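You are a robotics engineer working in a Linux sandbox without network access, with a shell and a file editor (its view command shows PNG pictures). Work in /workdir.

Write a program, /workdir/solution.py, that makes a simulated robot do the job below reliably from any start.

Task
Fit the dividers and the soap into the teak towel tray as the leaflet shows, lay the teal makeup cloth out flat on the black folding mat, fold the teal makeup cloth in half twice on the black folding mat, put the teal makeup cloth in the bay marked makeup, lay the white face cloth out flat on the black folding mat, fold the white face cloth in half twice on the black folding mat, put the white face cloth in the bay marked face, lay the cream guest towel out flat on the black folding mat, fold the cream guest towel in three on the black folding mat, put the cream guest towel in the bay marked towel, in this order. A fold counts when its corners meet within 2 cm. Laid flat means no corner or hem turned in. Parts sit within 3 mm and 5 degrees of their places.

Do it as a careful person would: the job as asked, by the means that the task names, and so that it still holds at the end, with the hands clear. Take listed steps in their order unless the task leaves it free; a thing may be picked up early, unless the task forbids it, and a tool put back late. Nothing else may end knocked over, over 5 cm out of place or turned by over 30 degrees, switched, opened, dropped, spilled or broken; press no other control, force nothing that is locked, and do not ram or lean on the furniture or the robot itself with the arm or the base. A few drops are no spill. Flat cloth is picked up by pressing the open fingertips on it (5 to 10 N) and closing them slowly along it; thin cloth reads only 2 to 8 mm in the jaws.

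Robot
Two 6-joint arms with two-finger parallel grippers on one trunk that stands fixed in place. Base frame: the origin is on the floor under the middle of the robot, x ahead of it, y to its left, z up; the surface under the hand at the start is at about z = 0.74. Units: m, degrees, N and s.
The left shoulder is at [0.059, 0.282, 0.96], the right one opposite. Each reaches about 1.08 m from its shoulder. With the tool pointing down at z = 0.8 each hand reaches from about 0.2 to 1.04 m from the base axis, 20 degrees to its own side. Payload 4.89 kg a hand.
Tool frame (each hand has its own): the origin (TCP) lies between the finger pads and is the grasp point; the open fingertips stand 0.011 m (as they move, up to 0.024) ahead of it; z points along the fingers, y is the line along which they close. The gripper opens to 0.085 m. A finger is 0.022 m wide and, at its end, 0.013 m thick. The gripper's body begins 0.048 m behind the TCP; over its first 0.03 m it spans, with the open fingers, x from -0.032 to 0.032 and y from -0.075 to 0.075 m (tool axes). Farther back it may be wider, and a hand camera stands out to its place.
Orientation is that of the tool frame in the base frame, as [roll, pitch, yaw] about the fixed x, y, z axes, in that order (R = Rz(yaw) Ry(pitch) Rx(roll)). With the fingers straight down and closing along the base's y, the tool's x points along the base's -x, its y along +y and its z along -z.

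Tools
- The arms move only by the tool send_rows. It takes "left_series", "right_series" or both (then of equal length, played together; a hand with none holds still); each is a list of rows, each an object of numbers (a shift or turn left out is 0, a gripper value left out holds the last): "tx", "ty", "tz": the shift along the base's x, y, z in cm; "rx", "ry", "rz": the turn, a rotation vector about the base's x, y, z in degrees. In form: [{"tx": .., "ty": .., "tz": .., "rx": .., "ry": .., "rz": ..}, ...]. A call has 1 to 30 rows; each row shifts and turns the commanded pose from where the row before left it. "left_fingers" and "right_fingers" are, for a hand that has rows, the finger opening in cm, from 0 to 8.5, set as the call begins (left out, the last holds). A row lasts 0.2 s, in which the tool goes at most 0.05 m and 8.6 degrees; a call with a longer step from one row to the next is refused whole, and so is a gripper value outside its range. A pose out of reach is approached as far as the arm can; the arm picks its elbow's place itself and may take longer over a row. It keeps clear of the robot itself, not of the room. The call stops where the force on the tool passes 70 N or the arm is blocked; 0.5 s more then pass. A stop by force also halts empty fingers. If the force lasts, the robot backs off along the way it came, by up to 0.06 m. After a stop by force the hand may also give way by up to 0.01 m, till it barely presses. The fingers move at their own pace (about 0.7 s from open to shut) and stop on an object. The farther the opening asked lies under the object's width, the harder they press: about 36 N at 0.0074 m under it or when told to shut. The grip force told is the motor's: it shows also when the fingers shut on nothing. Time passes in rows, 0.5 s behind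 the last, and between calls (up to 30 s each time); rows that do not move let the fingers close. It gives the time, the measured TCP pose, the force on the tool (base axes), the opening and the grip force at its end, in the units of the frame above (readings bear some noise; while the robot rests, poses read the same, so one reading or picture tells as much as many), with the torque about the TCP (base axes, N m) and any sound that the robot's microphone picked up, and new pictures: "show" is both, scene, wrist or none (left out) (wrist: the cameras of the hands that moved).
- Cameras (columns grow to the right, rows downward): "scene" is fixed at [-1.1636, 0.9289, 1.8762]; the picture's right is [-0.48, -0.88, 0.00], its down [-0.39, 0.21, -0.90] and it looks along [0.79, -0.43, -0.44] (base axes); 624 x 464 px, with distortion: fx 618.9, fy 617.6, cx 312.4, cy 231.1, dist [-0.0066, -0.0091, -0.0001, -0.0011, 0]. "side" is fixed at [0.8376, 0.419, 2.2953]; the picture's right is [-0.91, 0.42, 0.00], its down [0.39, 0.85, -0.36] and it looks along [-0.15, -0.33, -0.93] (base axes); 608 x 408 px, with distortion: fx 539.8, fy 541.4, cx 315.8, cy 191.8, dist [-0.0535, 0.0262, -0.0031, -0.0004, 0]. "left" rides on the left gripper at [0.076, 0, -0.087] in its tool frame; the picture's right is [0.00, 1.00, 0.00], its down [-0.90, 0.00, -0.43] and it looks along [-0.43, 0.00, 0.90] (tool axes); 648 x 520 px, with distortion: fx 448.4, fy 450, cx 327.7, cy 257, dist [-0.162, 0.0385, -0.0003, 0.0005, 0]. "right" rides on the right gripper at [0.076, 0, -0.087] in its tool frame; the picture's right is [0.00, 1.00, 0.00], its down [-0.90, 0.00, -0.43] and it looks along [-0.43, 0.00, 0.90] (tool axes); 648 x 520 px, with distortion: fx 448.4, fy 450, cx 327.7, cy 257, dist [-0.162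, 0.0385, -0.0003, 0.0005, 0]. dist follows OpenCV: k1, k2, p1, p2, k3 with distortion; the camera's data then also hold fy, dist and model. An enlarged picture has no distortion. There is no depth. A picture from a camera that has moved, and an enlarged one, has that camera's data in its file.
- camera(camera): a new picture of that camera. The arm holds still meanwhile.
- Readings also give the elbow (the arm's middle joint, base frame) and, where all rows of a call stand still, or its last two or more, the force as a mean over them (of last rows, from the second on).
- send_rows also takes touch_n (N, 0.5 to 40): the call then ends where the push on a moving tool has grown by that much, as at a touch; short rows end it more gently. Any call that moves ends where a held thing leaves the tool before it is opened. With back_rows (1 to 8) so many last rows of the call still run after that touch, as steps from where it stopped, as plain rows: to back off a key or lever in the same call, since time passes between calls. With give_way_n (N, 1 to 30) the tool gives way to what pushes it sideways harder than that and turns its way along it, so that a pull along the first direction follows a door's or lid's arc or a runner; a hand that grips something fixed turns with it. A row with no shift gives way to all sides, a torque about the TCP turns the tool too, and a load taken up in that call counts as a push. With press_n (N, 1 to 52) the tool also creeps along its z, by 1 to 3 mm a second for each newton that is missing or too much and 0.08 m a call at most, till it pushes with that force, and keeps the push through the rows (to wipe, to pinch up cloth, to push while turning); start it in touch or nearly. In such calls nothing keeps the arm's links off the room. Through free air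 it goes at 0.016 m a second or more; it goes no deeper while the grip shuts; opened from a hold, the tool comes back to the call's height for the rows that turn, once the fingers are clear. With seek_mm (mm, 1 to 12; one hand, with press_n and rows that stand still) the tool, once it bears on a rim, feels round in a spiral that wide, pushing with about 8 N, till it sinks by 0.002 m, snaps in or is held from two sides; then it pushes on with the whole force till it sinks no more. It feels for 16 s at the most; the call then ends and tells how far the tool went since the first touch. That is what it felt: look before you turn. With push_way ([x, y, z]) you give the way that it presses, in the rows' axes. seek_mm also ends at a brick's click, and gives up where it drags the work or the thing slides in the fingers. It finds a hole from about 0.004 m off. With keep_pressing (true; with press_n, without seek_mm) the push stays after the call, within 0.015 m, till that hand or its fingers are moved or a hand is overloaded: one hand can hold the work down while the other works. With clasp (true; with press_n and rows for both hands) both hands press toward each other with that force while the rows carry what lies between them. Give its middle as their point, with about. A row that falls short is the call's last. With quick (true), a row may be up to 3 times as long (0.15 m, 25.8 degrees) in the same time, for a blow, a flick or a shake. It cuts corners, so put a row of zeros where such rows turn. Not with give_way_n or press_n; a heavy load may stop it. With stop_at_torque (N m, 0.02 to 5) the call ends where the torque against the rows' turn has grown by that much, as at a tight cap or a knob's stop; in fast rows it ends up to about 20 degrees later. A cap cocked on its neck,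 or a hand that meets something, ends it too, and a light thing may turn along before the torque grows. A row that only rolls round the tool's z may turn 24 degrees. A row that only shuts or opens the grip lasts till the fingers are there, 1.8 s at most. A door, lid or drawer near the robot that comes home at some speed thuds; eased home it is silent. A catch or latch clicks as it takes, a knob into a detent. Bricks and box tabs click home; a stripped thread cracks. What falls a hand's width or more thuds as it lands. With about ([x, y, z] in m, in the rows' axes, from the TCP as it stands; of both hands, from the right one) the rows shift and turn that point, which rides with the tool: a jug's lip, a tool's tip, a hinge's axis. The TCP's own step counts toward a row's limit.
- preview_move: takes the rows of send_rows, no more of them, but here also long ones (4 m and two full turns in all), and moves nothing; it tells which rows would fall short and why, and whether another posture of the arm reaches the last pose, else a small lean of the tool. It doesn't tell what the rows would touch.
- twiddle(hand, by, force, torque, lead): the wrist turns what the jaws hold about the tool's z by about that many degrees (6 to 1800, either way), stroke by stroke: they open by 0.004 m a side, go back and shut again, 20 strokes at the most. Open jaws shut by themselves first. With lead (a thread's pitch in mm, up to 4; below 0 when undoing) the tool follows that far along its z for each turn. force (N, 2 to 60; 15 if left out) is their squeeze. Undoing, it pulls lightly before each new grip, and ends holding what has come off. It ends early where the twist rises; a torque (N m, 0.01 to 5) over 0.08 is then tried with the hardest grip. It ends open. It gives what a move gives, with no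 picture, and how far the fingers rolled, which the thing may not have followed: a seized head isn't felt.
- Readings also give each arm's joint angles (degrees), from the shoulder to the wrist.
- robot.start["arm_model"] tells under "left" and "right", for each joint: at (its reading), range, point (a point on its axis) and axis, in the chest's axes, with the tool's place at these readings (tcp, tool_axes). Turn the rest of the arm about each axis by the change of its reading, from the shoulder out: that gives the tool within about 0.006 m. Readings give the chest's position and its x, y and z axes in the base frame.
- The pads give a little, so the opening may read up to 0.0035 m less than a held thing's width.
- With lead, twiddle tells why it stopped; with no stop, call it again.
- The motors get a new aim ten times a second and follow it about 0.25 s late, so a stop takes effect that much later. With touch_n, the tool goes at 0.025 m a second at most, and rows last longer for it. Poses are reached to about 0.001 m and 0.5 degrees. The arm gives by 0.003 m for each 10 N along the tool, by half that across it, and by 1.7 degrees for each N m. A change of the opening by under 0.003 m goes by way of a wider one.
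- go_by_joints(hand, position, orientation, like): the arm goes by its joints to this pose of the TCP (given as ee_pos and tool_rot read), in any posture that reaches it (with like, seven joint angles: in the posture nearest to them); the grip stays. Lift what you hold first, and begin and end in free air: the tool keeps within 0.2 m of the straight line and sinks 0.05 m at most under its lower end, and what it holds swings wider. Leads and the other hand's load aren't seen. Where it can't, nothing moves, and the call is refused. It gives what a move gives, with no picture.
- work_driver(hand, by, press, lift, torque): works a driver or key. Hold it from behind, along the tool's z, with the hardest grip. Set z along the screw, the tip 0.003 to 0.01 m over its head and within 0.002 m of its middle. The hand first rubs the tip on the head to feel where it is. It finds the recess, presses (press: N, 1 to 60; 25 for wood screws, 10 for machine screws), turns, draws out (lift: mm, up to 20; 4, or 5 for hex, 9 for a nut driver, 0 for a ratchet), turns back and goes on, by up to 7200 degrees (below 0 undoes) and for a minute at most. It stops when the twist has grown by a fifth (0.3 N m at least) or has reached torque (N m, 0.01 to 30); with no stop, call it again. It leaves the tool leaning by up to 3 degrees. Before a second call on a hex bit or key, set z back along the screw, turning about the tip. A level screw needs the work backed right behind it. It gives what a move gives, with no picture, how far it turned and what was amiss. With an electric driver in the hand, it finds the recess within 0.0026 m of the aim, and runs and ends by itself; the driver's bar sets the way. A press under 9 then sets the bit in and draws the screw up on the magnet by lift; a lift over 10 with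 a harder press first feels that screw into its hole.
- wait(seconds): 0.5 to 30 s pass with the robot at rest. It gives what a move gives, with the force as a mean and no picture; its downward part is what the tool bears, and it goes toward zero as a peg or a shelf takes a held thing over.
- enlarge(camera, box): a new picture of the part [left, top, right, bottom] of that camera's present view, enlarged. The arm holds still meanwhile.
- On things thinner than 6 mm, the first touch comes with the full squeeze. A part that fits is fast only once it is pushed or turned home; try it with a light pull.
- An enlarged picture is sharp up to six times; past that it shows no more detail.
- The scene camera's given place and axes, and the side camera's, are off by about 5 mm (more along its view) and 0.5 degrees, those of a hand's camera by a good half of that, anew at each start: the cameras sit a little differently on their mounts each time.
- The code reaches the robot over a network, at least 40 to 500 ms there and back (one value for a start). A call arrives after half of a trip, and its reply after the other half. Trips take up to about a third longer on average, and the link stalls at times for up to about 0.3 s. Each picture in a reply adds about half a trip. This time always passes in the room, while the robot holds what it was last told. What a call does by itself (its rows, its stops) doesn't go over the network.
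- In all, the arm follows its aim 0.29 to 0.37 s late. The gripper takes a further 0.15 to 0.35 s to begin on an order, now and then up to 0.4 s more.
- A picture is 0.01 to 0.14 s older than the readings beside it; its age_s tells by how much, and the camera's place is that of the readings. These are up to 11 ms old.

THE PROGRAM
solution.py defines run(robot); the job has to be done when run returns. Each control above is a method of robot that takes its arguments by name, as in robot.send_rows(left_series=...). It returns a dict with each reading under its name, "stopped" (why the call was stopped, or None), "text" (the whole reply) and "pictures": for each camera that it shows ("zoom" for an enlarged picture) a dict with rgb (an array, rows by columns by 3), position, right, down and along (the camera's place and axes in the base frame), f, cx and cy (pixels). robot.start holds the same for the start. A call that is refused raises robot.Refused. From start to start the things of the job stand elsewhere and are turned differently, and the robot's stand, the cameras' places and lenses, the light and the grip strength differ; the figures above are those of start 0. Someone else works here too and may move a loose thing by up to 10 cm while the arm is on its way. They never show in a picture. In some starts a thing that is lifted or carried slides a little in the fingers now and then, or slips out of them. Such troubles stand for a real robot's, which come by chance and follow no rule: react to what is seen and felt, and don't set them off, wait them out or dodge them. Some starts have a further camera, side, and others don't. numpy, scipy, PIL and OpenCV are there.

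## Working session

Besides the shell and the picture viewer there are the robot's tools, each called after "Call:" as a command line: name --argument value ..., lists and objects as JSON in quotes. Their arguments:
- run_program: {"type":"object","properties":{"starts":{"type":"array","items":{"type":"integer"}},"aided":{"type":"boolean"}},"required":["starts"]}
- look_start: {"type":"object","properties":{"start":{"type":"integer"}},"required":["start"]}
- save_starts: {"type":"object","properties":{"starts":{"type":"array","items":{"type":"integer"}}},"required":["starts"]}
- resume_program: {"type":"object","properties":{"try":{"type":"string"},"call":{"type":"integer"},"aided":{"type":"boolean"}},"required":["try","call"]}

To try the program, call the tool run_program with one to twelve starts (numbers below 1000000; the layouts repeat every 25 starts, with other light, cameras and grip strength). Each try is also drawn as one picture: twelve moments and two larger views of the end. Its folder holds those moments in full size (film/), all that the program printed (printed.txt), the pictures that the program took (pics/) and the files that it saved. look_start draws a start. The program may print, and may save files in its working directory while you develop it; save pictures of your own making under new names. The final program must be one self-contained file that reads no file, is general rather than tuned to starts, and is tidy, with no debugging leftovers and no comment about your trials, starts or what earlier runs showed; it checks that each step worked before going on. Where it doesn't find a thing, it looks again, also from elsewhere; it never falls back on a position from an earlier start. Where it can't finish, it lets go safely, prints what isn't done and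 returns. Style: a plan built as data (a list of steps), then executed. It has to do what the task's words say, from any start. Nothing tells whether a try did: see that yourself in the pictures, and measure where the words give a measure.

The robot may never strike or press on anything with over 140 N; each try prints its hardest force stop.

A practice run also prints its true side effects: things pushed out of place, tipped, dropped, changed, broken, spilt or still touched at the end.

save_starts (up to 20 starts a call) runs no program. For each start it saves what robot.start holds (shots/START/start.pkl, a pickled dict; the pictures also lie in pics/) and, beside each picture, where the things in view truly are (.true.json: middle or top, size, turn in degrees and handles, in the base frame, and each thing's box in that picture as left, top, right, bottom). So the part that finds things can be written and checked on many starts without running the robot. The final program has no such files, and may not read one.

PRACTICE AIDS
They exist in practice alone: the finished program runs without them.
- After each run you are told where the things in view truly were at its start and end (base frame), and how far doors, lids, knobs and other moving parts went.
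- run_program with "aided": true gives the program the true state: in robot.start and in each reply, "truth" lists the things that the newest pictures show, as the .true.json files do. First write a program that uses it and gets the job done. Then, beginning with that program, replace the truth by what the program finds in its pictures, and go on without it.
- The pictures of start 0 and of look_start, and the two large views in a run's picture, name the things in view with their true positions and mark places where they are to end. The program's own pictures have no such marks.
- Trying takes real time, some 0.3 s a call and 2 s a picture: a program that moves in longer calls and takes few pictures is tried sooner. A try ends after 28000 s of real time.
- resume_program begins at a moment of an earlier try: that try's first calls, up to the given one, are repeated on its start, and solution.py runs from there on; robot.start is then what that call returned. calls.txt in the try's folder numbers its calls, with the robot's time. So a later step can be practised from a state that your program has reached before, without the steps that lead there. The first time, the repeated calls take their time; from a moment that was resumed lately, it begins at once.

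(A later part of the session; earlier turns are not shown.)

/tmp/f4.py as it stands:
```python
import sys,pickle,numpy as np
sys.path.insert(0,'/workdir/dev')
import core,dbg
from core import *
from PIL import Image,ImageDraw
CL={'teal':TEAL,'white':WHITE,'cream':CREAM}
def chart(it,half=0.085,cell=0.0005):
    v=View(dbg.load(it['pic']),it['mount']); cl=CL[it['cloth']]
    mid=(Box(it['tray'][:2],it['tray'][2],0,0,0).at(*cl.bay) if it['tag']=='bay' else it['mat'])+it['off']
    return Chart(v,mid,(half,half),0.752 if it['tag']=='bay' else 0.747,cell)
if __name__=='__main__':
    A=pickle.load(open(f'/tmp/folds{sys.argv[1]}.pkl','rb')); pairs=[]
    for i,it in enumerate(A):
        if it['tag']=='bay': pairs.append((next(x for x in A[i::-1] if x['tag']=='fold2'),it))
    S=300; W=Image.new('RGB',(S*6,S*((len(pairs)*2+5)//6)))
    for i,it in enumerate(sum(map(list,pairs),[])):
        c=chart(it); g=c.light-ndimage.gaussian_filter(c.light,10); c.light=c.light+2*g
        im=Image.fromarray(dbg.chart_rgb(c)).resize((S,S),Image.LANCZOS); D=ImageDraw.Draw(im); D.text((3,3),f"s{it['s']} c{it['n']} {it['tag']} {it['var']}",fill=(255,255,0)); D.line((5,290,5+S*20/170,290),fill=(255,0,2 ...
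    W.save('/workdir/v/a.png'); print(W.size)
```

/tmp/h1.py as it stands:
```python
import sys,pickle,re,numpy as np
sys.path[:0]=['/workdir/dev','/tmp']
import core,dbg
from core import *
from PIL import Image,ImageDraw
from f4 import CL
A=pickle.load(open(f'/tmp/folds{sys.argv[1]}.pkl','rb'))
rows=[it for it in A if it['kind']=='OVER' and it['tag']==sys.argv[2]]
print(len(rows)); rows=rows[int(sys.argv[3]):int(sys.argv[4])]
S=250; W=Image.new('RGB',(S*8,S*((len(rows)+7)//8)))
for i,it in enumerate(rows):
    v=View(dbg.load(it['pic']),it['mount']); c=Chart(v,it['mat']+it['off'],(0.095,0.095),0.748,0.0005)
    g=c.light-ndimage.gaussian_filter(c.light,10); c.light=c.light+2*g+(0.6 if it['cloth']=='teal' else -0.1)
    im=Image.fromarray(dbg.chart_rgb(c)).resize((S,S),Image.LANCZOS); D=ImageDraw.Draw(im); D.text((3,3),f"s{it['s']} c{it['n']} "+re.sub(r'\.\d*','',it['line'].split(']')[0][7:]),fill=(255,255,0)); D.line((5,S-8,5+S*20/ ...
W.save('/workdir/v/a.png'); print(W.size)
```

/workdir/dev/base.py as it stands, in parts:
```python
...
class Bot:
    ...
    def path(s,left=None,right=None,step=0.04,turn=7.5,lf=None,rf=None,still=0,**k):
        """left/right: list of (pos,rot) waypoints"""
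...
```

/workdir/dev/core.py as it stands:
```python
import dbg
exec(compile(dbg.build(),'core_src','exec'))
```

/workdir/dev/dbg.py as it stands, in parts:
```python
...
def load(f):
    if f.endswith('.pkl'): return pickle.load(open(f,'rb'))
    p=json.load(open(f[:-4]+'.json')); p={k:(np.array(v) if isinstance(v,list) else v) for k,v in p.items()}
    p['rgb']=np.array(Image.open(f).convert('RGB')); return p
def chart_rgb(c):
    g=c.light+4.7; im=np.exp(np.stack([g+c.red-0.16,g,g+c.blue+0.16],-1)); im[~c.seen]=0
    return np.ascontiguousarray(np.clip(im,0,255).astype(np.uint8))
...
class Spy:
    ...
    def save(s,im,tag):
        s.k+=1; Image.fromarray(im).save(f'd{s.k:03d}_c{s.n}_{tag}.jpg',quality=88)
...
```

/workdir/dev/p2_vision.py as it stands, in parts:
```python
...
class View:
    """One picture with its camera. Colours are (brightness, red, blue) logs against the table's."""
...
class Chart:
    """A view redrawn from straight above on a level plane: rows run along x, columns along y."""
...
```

```bash
cd /workdir; cat dev/driver022.txt | head -30
```

```text
import sys,os; sys.path.insert(0,'/workdir/dev')
import core,dbg,numpy as np,traceback
STARTS=[0,1,2,3,4,6,7,9,11,14,15,19]
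VAR=[dict(FOLD_SCOOP=0.052,FOLD_BRUSH=0.009,FOLD_SKEW=0.0),
     dict(FOLD_SCOOP=0.044,FOLD_BRUSH=0.009,FOLD_SKEW=0.0),
     dict(FOLD_SCOOP=0.052,FOLD_BRUSH=0.007,FOLD_SKEW=0.0025),
     dict(FOLD_SCOOP=0.046,FOLD_BRUSH=0.006,FOLD_SKEW=0.0025)]
def run(robot):
    spy=dbg.Spy(robot); dbg.hook(core,spy); n=dbg.layout(); k=[STARTS.index(n) if n in STARTS else n]
    core.TIME_LIMIT=1650; S={}
    def say(*a): print(*a); spy.say('P',*a)
    core.print=say
    def scene(tag,p,half=0.14):
        c=spy.start['pictures']['scene']; d=np.asarray(p)-c['position']; z=d@c['along']
        u,v=c['cx']+c['f']*(d@c['right'])/z,c['cy']+c['f']*(d@c['down'])/z; r=max(c['f']*half/z,20); H,W=c['rgb'].shape[:2]
        box=[int(max(0,u-r)),int(max(0,v-r*0.8)),int(min(W,u+r)),int(min(H,v+r*0.8))]
        try: spy.save(spy.enlarge(camera='scene',box=box)['pictures']['zoom']['rgb'],'Z'+tag)
        except Exception as x: spy.say('nozoom',repr(x)[:80])
    def snap(tag,*args):
        if tag is None: dbg.TAG[0]=args[0]; return
        if tag=='begin': S['a'],S['e'],S['t'],S['c']=args; return
        if tag=='failed':
            if not isinstance(args[0],core.Trouble): spy.say('EXC',traceback.format_exc())
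            return
        if os.environ.get('FAKE'): return
        if tag=='short':
            try: spy.say('PREVIEW',spy._r.preview_move(**{k:v for k,v in args[0].items() if 'series' in k})['text'][:500].replace('\n',' '))
            except Exception as x: spy.say('nopreview',repr(x)[:80])
        if tag=='inspect' and dbg.TAG[0]!='pick':
            cloth,mid=args; e=S['e']; h=S['c'].better_hand
```

```bash
cd /workdir; ls /tmp/folds*.pkl; python /tmp/h2.py 022 | cut -c1-170; echo; python /tmp/h2.py 023 | cut -c1-170; python /tmp/h1.py 022 fold2 0 48; cp v/a.png v/b.png; python /tmp/h1.py 023 fold2 0 32
```

```text
/tmp/folds022.pkl
/tmp/folds023.pkl
/tmp/folds024.pkl
0 t 253 52,09, R lean0 24/1 12/5 4/10 | held 3.6 F-0,1 brushF0,-0 FOLDED [117 125  139 127
0 t 358 44,09, R lean0 21/2 8/3 3/24 | held 2.4 F-0,0 brushF0,0 FOLDED [137 125  117 135
1 t 275 44,09, L lean0 22/1 11/3 3/10 | held 2.9 F-0,2 brushF0,-0 FOLDED [118 123  142  131
1 t 396 52,07,025 L lean0 24/0 12/6 9/31 | held 8.3 F-0,0 brushF0,0 FOLDED [130 125 114 124
1 t 533 46,06,025 L lean0 22/3 10/1 2/35 | held 2.1 F-0,1 brushF-0,1 FOLDED [127 123 130 126
1 t 639 52,09, L lean0 25/1 10/0 3/35 | held 2.6 F-1,3 brushF0,1 FOLDED [124 122 128 130
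2 t 233 52,07,025 R lean0 24/1 10/1 4/34 | held 3.5 F0,0 brushF0,1 FOLDED [130 121 130 130
2 w 389 46,06,025 R lean0 22/2 10/3 3/34 | held 3.3 F-1,0 brushF-0,0 FOLDED [128 120 140 127
2 w 473 52,09, R lean0 24/0 12/2 4/34 | held 4.0 F0,0 brushF0,1 FOLDED [125  125 133 126
2 w 629 44,09, R lean0 22/1 12/6 9/35 | held 4.1 F-1,4 brushF1,-0 FOLDED [125  120 126 125
3 t 182 46,06,025 L lean0 22/1 11/0 3/29 | held 3.1 F0,5 brushF-0,0 FOLDED [127  119 132 135
3 t 328 52,09, L lean0 24/0 10/0 4/29 | held 2.6 F0,1 brushF0,0 FOLDED [133 127 128  126
3 t 561 52,07,025 L lean0 24/0 12/4 6/23 | held 4.9 F-0,0 brushF0,-0 FOLDED [130 123 123 129
4 t 163 52,09, R lean0 24/0 15/0 3/38 | held 3.2 F1,0 brushF-0,0 FOLDED [139 120 143 130
4 t 266 44,09, R lean0 20/1 11/2 7/26 | held 7.4 F1,0 brushF-0,-2 FOLDED [124 123 128 124 
4 t 427 52,07,025 R lean0 23/0 9/2 3/38 | held 2.9 F0,5 brushF0,1 FOLDED [128 125 128 127 
4 w 520 46,06,025 R lean0 22/1 12/5 3/39 | held 3.3 F1,2 brushF-1,1 FOLDED [127 124 132 129
6 t 269 44,09, L lean0 21/1 11/0 2/28 | held 2.5 F0,0 brushF0,1 FOLDED [132 123 121 127
6 t 463 46,06,025 L lean0 22/0 11/2 3/28 | held 3.1 F-1,3 brushF1,1 FOLDED [125 118 133  129 
6 t 594 52,09, L lean0 24/1 13/6 11/28 | held 10.3 F0,1 brushF0,0 FOLDED [121 123  124  129
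7 t 159 52,07,025 R lean0 25/1 12/5 6/18 | held 4.0 F0,2 brushF-0,-0 FOLDED [122 125 132 127 
7 w 304 46,06,025 R lean0 24/1 12/5 3/40 | held 2.9 F-0,2 brushF-0,-1 FOLDED [129 117 141 132
7 w 432 52,09, R lean0 25/2 9/1 3/24 | held 3.1 F-1,1 brushF-0,0 FOLDED [121 118 132 131
9 t 167 46,06,025 L lean0 20/0 11/1 3/40 | held 2.5 F1,-1 brushF-1,1 FOLDED [128 114   147 134
9 t 399 44,09, L lean0 21/1 11/1 2/10 | held 2.3 F0,1 brushF-1,-0 FOLDED [128 129  123 124
9 t 575 52,07,025 L lean0 24/0 10/3 4/13 | held 3.2 F0,-0 brushF0,2 FOLDED [133 121 127 129
9 w 665 46,06,025 L lean0 23/1 10/1 3/40 | held 2.7 F-0,0 brushF0,0 FOLDED [138  123 124 128 
11 t 213 52,09, R lean0 24/0 10/0 3/29 | held 3.1 F-0,-0 brushF0,-0 FOLDED [128 125 130  126  
11 t 345 44,09, R lean0 22/0 13/7 11/27 | held 11.0 F-0,-0 brushF1,-0 FOLDED [106 130 212 140
11 t 531 46,06,025 R lean0 23/0 10/0 4/10 | held 2.9 F0,0 brushF-0,-0 FOLDED [129 121  142 128
11 t 690 52,09, R lean0 24/0 11/3 4/28 | held 3.8 F-0,-1 brushF0,-0 FOLDED [121  132 139  120
14 t 238 44,09, R lean0 22/0 13/8 11/30 | held 10.8 F-0,1 brushF-0,-0 FOLDED [116 124 181 136
14 t 424 46,06,025 R lean0 22/1 9/1 3/31 | held 3.1 F1,1 brushF-0,0 FOLDED [126 124 134 129
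15 t 207 52,07,025 R lean0 22/0 10/1 3/15 | held 3.0 F-0,0 brushF-0,0 FOLDED [126 128 131 123
15 w 313 46,06,025 R lean0 23/1 8/1 3/26 | held 2.5 F1,-0 brushF0,2 FOLDED [146 130  88 129
15 w 477 52,09, R lean0 22/0 12/10 4/27 | held 3.6 F0,1 brushF0,-0 FOLDED [134 122 123 129
15 w 588 44,09, R lean0 22/1 11/9 2/44 | held 2.3 F-1,4 brushF-1,0 FOLDED [127 123 137 124
15 w 700 52,07,025 R lean0 23/0 11/4 8/40 | held 3.2 F1,-0 brushF0,0 FOLDED [127 122 125 130
19 t 218 46,06,025 L lean0 23/2 11/2 4/10 | held 2.6 F1,-1 brushF1,1 FOLDED [158  81 146 149 
19 t 417 52,09, L lean0 24/0 11/5 6/28 | held 3.0 F-0,1 brushF-0,1 FOLDED [126 131 128 125

0 t 299 12 R lean0 24/1 11/0 4/35 | held 4.3 F1,1 brushF-0,-0 OVER 0 [20 10
0 w 400 105 R lean0 24/0 12/12 3/36 | held 2.6 F0,1 brushF-1,-1 OVER 0 [17  8
1 t 193 08 L lean0 24/1 11/2 4/34 | held 3.7 F1,1 brushF0,1 OVER 0 [16  1 
1 w 386 115 L lean0 24/0 12/10 10/33 | held 9.7 F0,0 brushF-0,-0 OVER 0 [ 7 -6
2 t 221 1 R lean0 24/0 10/0 4/13 | held 3.2 F0,-1 brushF0,1 OVER 0 [ 5 11
2 w 396 12 R lean0 25/1 11/0 4/12 | held 2.8 F-0,0 brushF0,0 OVER 0 [14 11
3 t 455 105 R lean0 25/0 13/7 4/29 | held 3.7 F-0,1 brushF-0,-0 OVER 0 [20  15
4 t 187 115 R lean0 22/1 10/1 3/14 | held 3.2 F0,-0 brushF-1,-0 OVER 0 [4 9
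4 w 287 1 R lean0 22/0 10/5 4/14 | held 2.9 F-0,0 brushF1,0 OVER 0 [15 22
6 t 214 12 L lean0 24/0 10/2 4/28 | held 3.5 F0,0 brushF-1,-0 OVER 0 [6  8
6 w 332 105 L lean0 23/1 11/2 4/10 | held 3.4 F0,0 brushF-0,-0 OVER 0 [23 32
9 t 138 1 L lean0 24/1 12/4 3/40 | held 3.1 F-1,2 brushF1,-0 OVER 0 [17  6
9 w 265 12 L lean0 24/0 10/0 4/40 | held 3.9 F0,0 brushF-0,0 OVER 0 [-5 17 
11 t 150 105 R lean0 24/0 11/0 3/29 | held 3.3 F0,1 brushF-0,0 OVER 0 [4 7
11 w 262 08 R lean0 23/0 10/1 4/29 | held 3.5 F0,1 brushF0,-0 OVER 0 [23 16
14 t 385 115 R lean0 25/0 11/0 4/31 | held 3.8 F-0,0 brushF0,0 OVER 0 [0 8
19 t 182 08 L lean0 23/1 10/4 4/44 | held 3.8 F-0,-0 brushF-1,0 OVER 0 [-2  3 
19 w 358 115 L lean0 23/0 10/0 3/44 | held 3.1 F1,0 brushF-1,0 OVER 0 [7 4
18
(2000, 750)Traceback (most recent call last):
  File "/tmp/h1.py", line 8, in <module>
    rows=[it for it in A if it['kind']=='OVER' and it['tag']==sys.argv[2]]
                            ~~^^^^^^^^
KeyError: 'kind'
```

View /workdir/v/b.png

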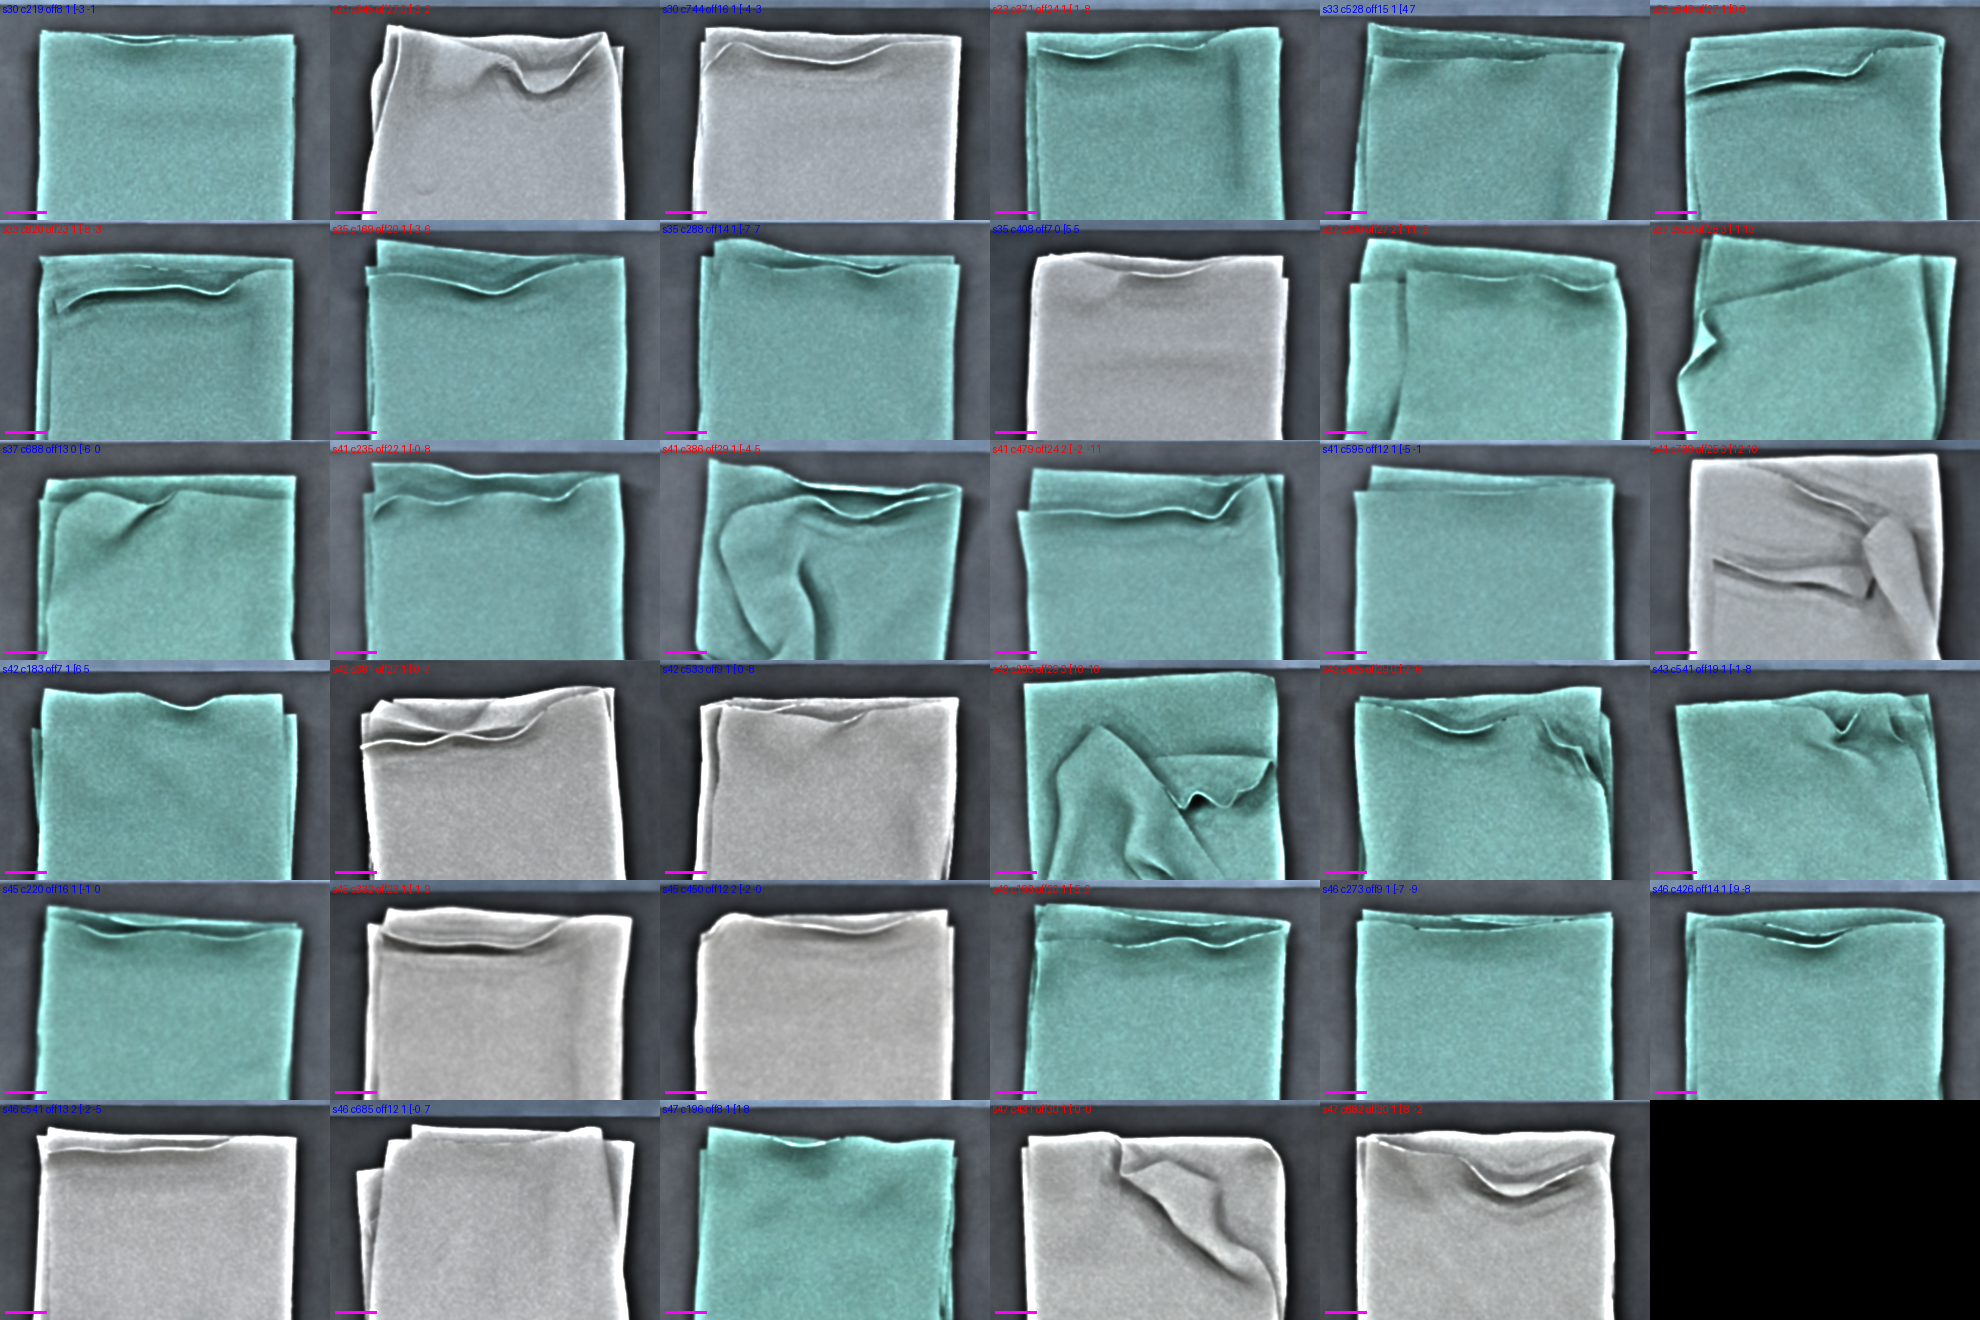

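View /workdir/v/a.png

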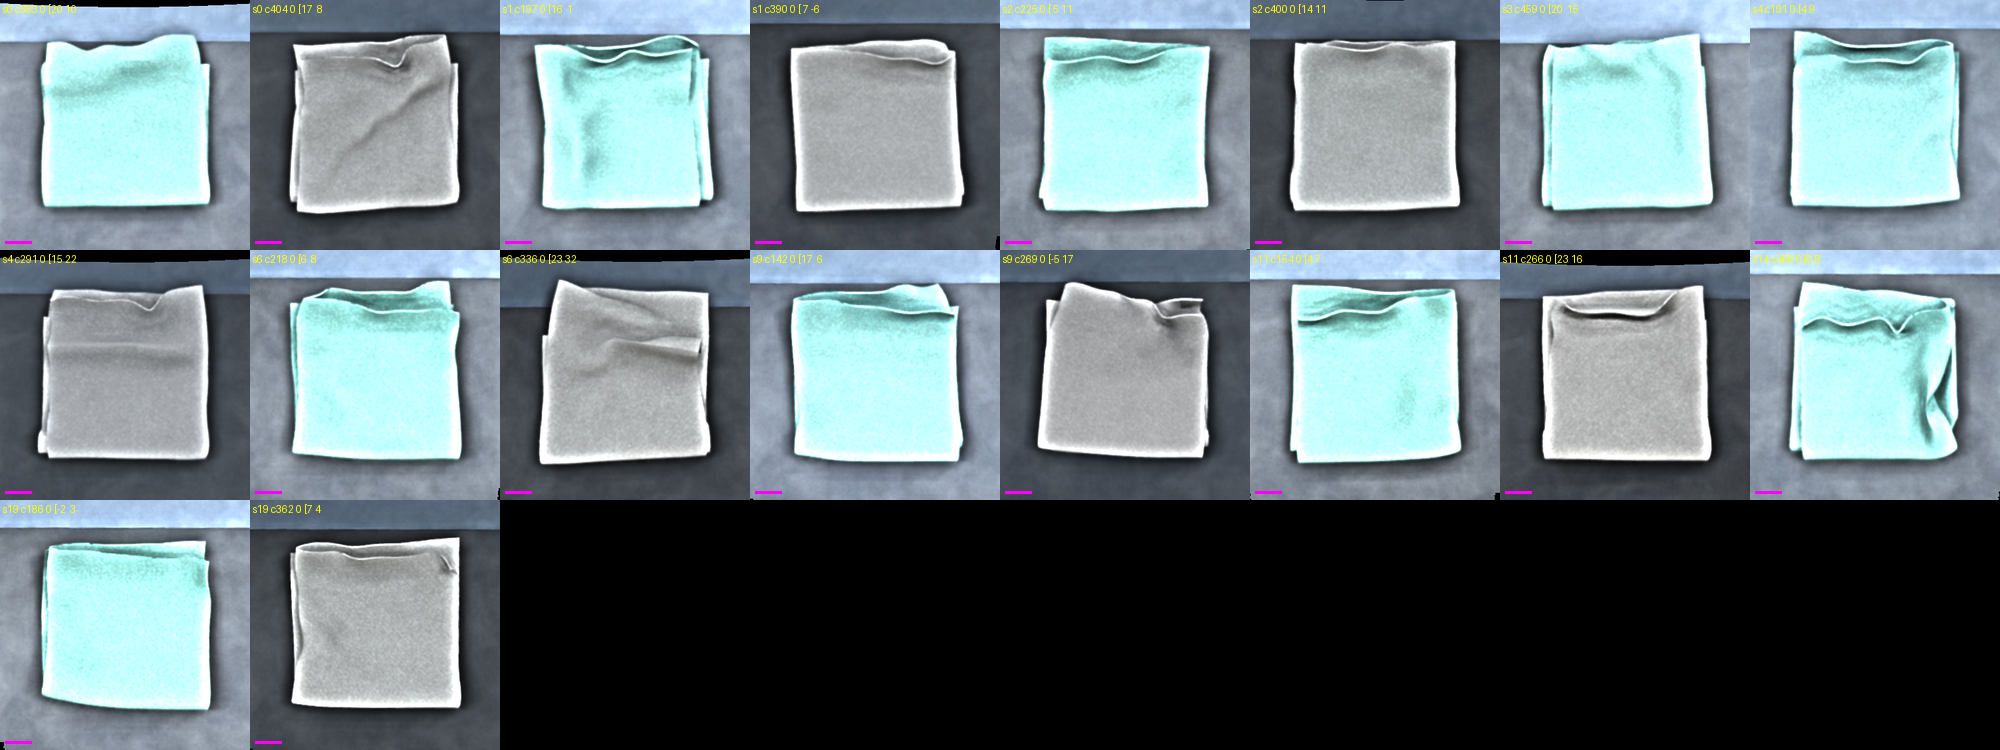

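```bash
cd /workdir; grep -n "def brush_out" -A9 dev/old_p5h.txt; grep -n "def fold_again" -A32 dev/old_p5h.txt; grep -n "def fold_again" -A25 dev/old_p5g.txt;  grep -n "def brush_out" -A9 dev/old_p5g.txt
```

```text
313:    def brush_out(self, forward, height, opening=0.05):
314-        """Lets go of a hem and strokes it forward with the rear fingertips, so that it unrolls."""
315-        low = {h: np.r_[q[:2], MAT + height + edge_drop(q) - drawn_back(opening), q[3:]] for h, q in self.arms.aim.items()}
316-        hands = self.release(opening)
317-        self.arms.go({h: [low[h], leaned(h, shifted(low[h], (opening + 0.015) * forward))] for h in hands}, speed=0.06)
318-        self.rise(hands)
319-
320-    def lay_crease(self, route, forward):
321-        """Pinches up a crease, takes it along a route of four legs and draws the fingers off it."""
322-        arms = self.arms
567:    def fold_again(self, cloth):
568-        """Scoops up both layers of the far end and lays them on the near end."""
569-        sheet, hand = self.seen_halved(cloth), self.better_hand
570-        f, depth, yaw = -sheet.x, scoop_depth(FOLD_SCOOP), heading(sheet.x) - 90 * SIDE[hand]
571-        far, near = (np.mean([sheet.blob.exit(sheet.middle + s * 0.048 * sheet.y, d) for s in (1, -1)], 0) for d in (-f, f))
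572-        start, end = far + depth * f, near - depth * f
573-        rise = 0.45 * np.linalg.norm(end - start)
574-        arc = [leaned(hand, pose(start + t * (end - start), MAT + z, yaw), way(yaw))
575-               for t, z in ((0, 0), (0.15, 0.72 * rise), (0.48, 1.05 * rise), (0.8, 0.72 * rise), (1, 0.016))]
576-        note("again", [q[3:] for q in arc])
577-        self.pinch({hand: arc[0]}, FOLD_SCOOP, f, 2.5, 3)
578-        self.arms.go({hand: arc[1:]}, speed=0.1)
579-        self.brush_out(f, FOLD_BRUSH)
580-        self.places[cloth] = (sheet.middle + near) / 2
581-        snap(None, "fold2")
582-        for slides in range(3):
583-            folded = Sheet(self.look(cloth, 0.3))
584-            over = overshoot(sheet, folded)
585-            note("OVER", slides, 1000 * over, 1000 * folded.sides, 1000 * (folded.middle - self.mat))
586-            if slides == 2 or not 0.008 < np.abs(over).max() < 0.055 or not folded.measures(cloth.folded, 0.03):
587-                break
588-            self.slide_top(folded, over)
589-            snap(None, "slid")
590-        self.seen_folded(cloth)
591-        if np.abs(over).max() > 0.014:
592-            snap("reject", over)
593-        return f"ends {millimetres(over)} apart, sides {millimetres(folded.sides)}"
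594-
595-    def slide_top(self, folded, over):
596-        """Rolls the second crease along, by sliding the upper layers under two fingertips."""
597-        arms, hand = self.arms, self.better_hand
598-        place = folded.middle + folded.x * (0.03 if over.mean() > 0 else -0.015)
599-        q = leaned(hand, pose(place, MAT + 0.05, heading(folded.x)), folded.x)
505:    def fold_again(self, cloth):
506-        """Scoops up both layers of the far end and lays them on the near end."""
507-        sheet, hand = self.seen_halved(cloth), self.better_hand
508-        f, depth, yaw = -sheet.x, scoop_depth(FOLD_SCOOP), heading(sheet.x) - 90 * SIDE[hand]
509-        far, near = (np.mean([sheet.blob.exit(sheet.middle + s * 0.048 * sheet.y, d) for s in (1, -1)], 0) for d in (-f, f))
510-        start, end = far + depth * f, near - depth * f
511-        rise = 0.45 * np.linalg.norm(end - start)
512-        arc = [leaned(hand, pose(start + t * (end - start), MAT + z, yaw), way(yaw))
513-               for t, z in ((0, 0), (0.15, 0.72 * rise), (0.48, 1.05 * rise), (0.8, 0.72 * rise), (1, 0.016))]
514-        note("again", [q[3:] for q in arc])
515-        self.pinch({hand: arc[0]}, FOLD_SCOOP, f, 2.5, 3)
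516-        self.arms.go({hand: arc[1:]}, speed=0.1)
517-        self.brush_out(f, FOLD_BRUSH)
518-        self.places[cloth] = (sheet.middle + near) / 2
519-        snap(None, "fold2")
520-        return f"sides {millimetres(self.seen_folded(cloth).sides)}"
521-
522-    def fold_in_three(self, cloth):
523-        """Lifts the line a third of the way along and lays it on the other end, so that the towel lies in a Z."""
524-        sheet = self.seen_flat(cloth)
525-        f, third = -SIDE[self.better_hand] * sheet.y, sheet.size[1] / 3
526-        line = sheet.middle - f * third / 2
527-        crease = line + f * third
528-
529-        def stations(hold):
530-            return [station(line + f * third * 0.3, MAT + third * 0.7, hold.angle),
296:    def brush_out(self, forward, height, opening=0.05):
297-        """Lets go of a hem and strokes it forward with the rear fingertips, so that it unrolls."""
298-        low = {h: np.r_[q[:2], MAT + height + edge_drop(q) - drawn_back(opening), q[3:]] for h, q in self.arms.aim.items()}
299-        hands = self.release(opening)
300-        self.arms.go({h: [low[h], leaned(h, shifted(low[h], (opening + 0.015) * forward))] for h in hands}, speed=0.06)
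301-        self.rise(hands)
302-
303-    def lay_crease(self, route, forward):
304-        """Pinches up a crease, takes it along a route of four legs and draws the fingers off it."""
305-        arms = self.arms
```

```bash
cd /workdir; python /tmp/g3.py 022; cat > /tmp/i1.py <<'E'
import sys,pickle,re,numpy as np
sys.path[:0]=['/workdir/dev','/tmp']
import core,dbg
from core import *
from PIL import Image,ImageDraw
A=pickle.load(open(f'/tmp/folds{sys.argv[1]}.pkl','rb'))
rows=[it for it in A if it['kind']==sys.argv[2] and it['tag']==sys.argv[3] and re.match(sys.argv[4],it['var'])]
rows.sort(key=lambda it:it['var'])
print(len(rows)); rows=rows[:40]
S=240; W=Image.new('RGB',(S*8,S*((len(rows)+7)//8)))
for i,it in enumerate(rows):
    v=View(dbg.load(it['pic']),it['mount']); c=Chart(v,it['mat']+it['off'],(0.095,0.095),0.748,0.0005)
    g=c.light-ndimage.gaussian_filter(c.light,10); c.light=c.light+2*g+(0.15 if it['cloth']=='teal' else -0.1)
    im=Image.fromarray(dbg.chart_rgb(c)).resize((S,S),Image.LANCZOS); D=ImageDraw.Draw(im); D.text((3,3),f"{it['var']} s{it['s']} c{it['n']} "+(re.sub(r'\.\d*','',it['line'].split(']')[0][7:]) if it['kind']=='OVER' else ''),fill=(255,255,0)); D.line((5,S-8,5+S*20/190,S-8),fill=(255,0,255),width=3); W.paste(im,(i%8*S,i//8*S))
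W.save('/workdir/v/a.png'); print(W.size)
E
python /tmp/i1.py 022 FOLDED fold2 '(52|46)'
```

```text
164
31
(1920, 960)
```

View /workdir/v/a.png

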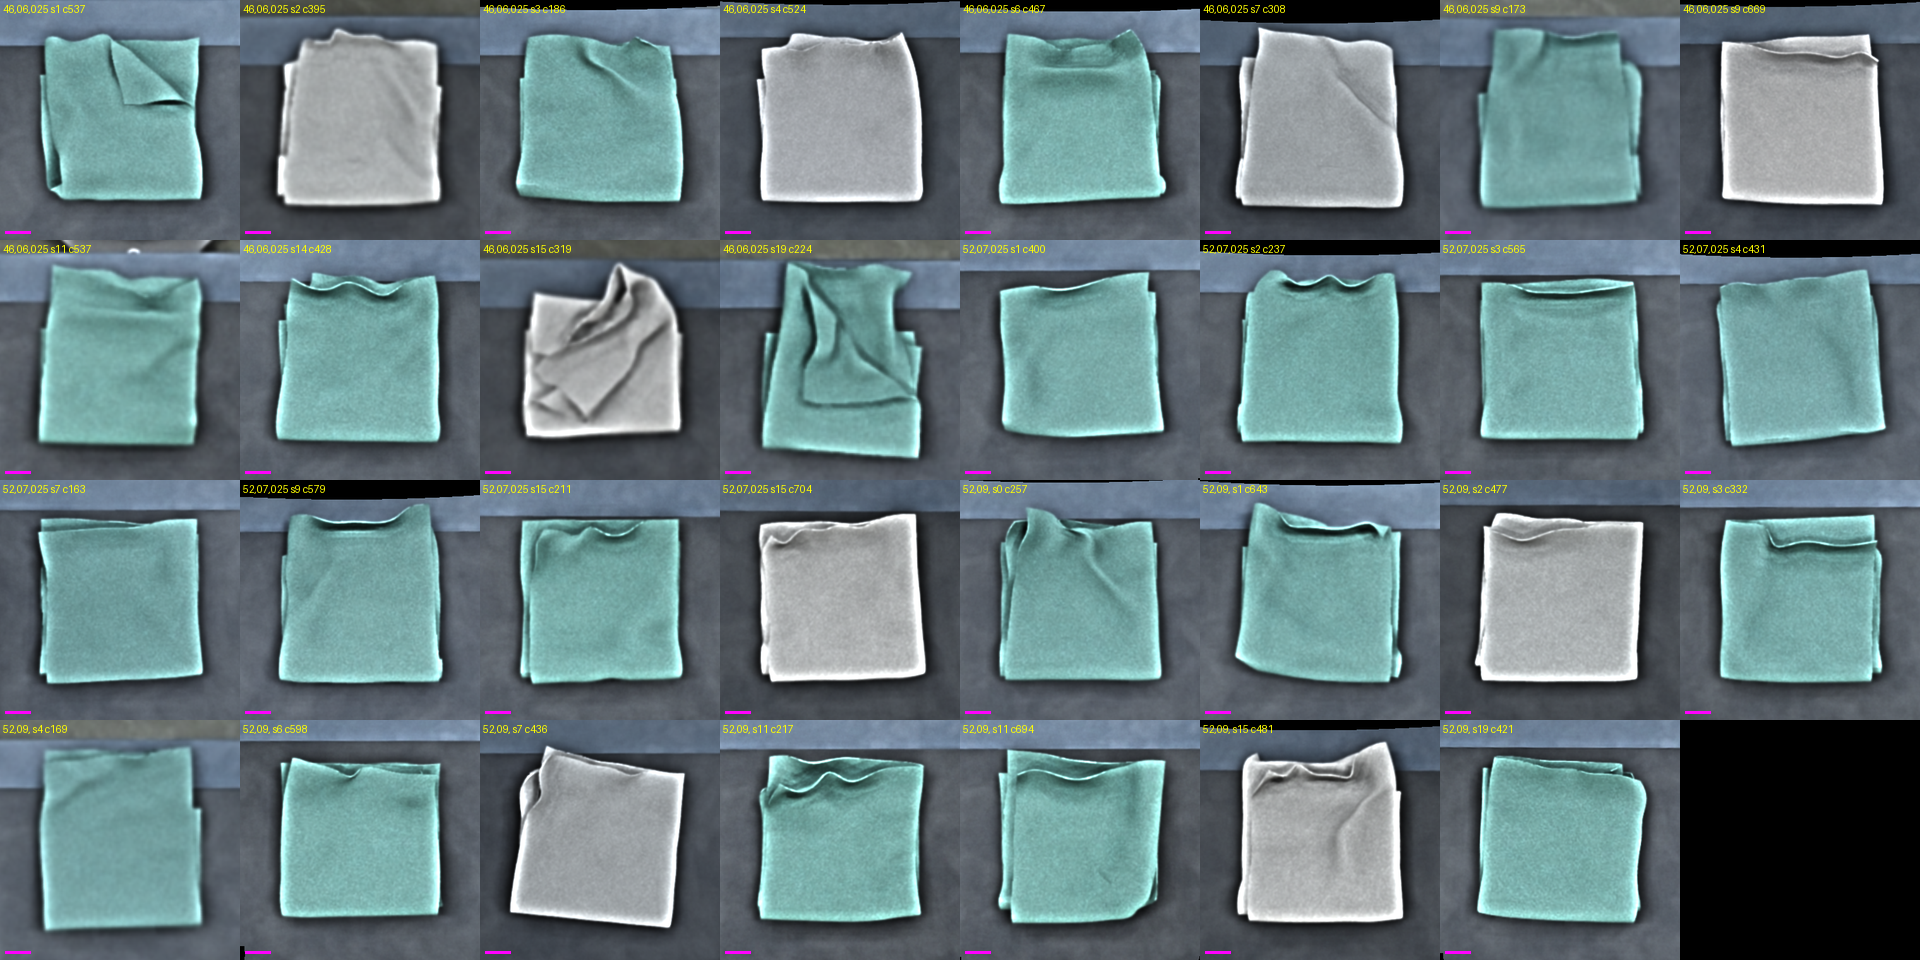

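```bash
cd /workdir; python /tmp/h2.py 024 | cut -c1-130; python /tmp/i1.py 024 OVER fold2 ''
```

```text
30 t 206  R lean0 24/0 12/2 9/15 | held 3.4 F-0,1 brushF-0,-0 OVER 0 [10 11
30 w 339  R lean0 24/1 11/2 4/21 | held 3.7 F-0,3 brushF1,0 OVER 0 [-3  2
30 w 498  R lean0 23/0 11/1 7/14 | held 3.3 F1,0 brushF1,-0 OVER 0 [44 38
30 w 615  R lean0 24/0 12/4 7/20 | held 4.8 F-1,1 brushF0,-1 OVER 0 [17 26
30 w 731  R lean0 24/1 11/2 8/14 | held 6.7 F-0,-0 brushF-0,0 OVER 0 [11  1
33 t 179  R lean0 24/0 11/0 4/12 | held 3.5 F0,-0 brushF-0,1 OVER 0 [34 48
33 t 267  R lean0 24/0 12/9 10/38 | held 9.5 F-0,0 brushF-0,-0 OVER 0 [ -42  -160
33 t 358  R lean0 25/1 11/2 4/38 | held 2.5 F-0,0 brushF1,1 OVER 0 [-11  -7
33 t 515  R lean0 25/0 10/1 4/12 | held 3.5 F1,0 brushF0,0 OVER 0 [ -6 -30
33 t 636  R lean0 24/0 11/2 3/13 | held 2.9 F0,-1 brushF0,-0 OVER 0 [-13 -10
33 t 709  R lean0 25/1 25/0 11/38 | held 9.9 F0,0 brushF1,-0 OVER 0 [-11 -66
33 t 807  R lean0 25/1 10/4 6/23 | held 4.0 F-0,1 brushF1,-0 OVER 0 [-8 -5 
35 t 156  R lean0 23/0 10/16 4/9 | held 3.1 F0,0 brushF-0,-0 OVER 0 [-7 -9
35 t 275  R lean0 21/0 10/3 4/31 | held 3.9 F-0,2 brushF1,-0 OVER 0 [-14 -17
35 w 402  R lean0 24/0 10/0 4/31 | held 3.2 F-1,1 brushF0,-1 OVER 0 [5 5
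37 t 210  R lean0 24/0 11/5 3/24 | held 3.2 F0,3 brushF-1,1 OVER 0 [-25   8
37 t 389  R lean0 22/0 10/1 4/24 | held 3.7 F0,0 brushF-0,-0 OVER 0 [40 44
37 t 495  R lean0 24/1 10/2 3/9 | held 3.9 F0,0 brushF0,-0 OVER 0 [-13 -15
37 t 682  R lean0 23/1 9/2 3/24 | held 2.8 F0,1 brushF0,1 OVER 0 [-6  0
38 t 175  R lean0 22/0 10/5 3/27 | held 3.2 F0,1 brushF0,-0 OVER 0 [51 55
38 t 259  R lean0 24/1 13/12 12/27 | held 11.5 F1,0 brushF0,-1 OVER 0 [  -1 -129
38 t 461  R lean0 24/1 10/1 3/27 | held 3.3 F-0,2 brushF0,0 OVER 0 [47 56
38 t 656  R lean0 21/1 11/6 5/27 | held 4.9 F-0,0 brushF0,-0 OVER 0 [34 48
38 t 831  R lean0 23/0 10/3 7/18 | held 2.9 F0,1 brushF0,-0 OVER 0 [36 44
41 t 222  R lean0 22/0 10/0 4/24 | held 3.6 F-0,1 brushF-1,1 OVER 0 [ -8 -19
41 t 373  R lean0 23/1 11/0 4/24 | held 3.6 F-1,4 brushF1,1 OVER 0 [2 8
41 t 459  R lean0 22/0 10/2 4/24 | held 3.7 F0,0 brushF-1,0 OVER 0 [ -3 -14
41 t 582  R lean0 21/1 13/8 11/24 | held 11.1 F0,0 brushF-1,0 OVER 0 [-10 -20
41 w 712  R lean0 28/0 11/4 4/24 | held 4.4 F-0,-1 brushF0,0 OVER 0 [19  17
42 t 170  R lean0 23/0 12/5 6/14 | held 3.1 F0,0 brushF-0,0 OVER 0 [17  13
42 w 294  R lean0 24/1 13/9 12/25 | held 11.9 F0,-0 brushF-0,0 OVER 0 [ -1 -98
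42 w 368  R lean0 23/0 10/4 6/17 | held 6.8 F1,-0 brushF-0,1 OVER 0 [ 2 -9
42 w 520  R lean0 25/0 10/1 3/24 | held 3.1 F-1,2 brushF1,-0 OVER 0 [-3  -9
43 t 206  L lean0 26/1 12/1 4/16 | held 3.2 F-1,0 brushF0,-0 OVER 0 [52 46
43 t 302  L lean0 24/1 10/0 4/12 | held 2.9 F-0,0 brushF-0,0 OVER 0 [43 32
43 t 419  L lean0 24/1 11/1 4/10 | held 2.8 F0,1 brushF0,0 OVER 0 [-7 -6
43 t 528  L lean0 25/1 10/0 5/14 | held 3.4 F1,0 brushF0,1 OVER 0 [-0 15
45 t 207  R lean0 26/1 8/3 8/3 | held 3.7 F1,0 brushF0,-1 OVER 0 [-11 -29
45 w 319  R lean0 23/0 11/1 6/14 | held 3.4 F-0,1 brushF-1,0 OVER 0 [ -8 -17
45 w 430  R lean0 23/1 11/4 6/14 | held 3.1 F-0,-1 brushF0,-0 OVER 0 [ 9 23
46 t 180  R lean0 22/0 9/4 9/4 | held 3.7 F0,-0 brushF1,0 OVER 0 [-13  -9
46 t 260  R lean0 24/0 10/6 4/11 | held 3.5 F0,-0 brushF-0,-0 OVER 0 [ -6 -16
46 t 413  R lean0 23/1 11/8 7/24 | held 4.2 F0,2 brushF-1,1 OVER 0 [-25 -16
46 w 521  R lean0 23/1 10/4 4/12 | held 3.2 F0,0 brushF-0,0 OVER 0 [ -2  -14
46 w 672  R lean0 24/0 8/2 4/21 | held 3.3 F-1,-0 brushF0,1 OVER 0 [-28 -19
47 t 183  L lean0 23/1 11/1 3/20 | held 3.4 F1,3 brushF0,-0 OVER 0 [34  9
47 w 418  L lean0 22/1 11/0 3/20 | held 3.4 F-0,2 brushF1,-0 OVER 0 [-2 12
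47 w 669  L lean0 24/0 12/2 6/7 | held 3.1 F0,0 brushF0,1 OVER 0 [18  10
48
(1920, 1200)
```

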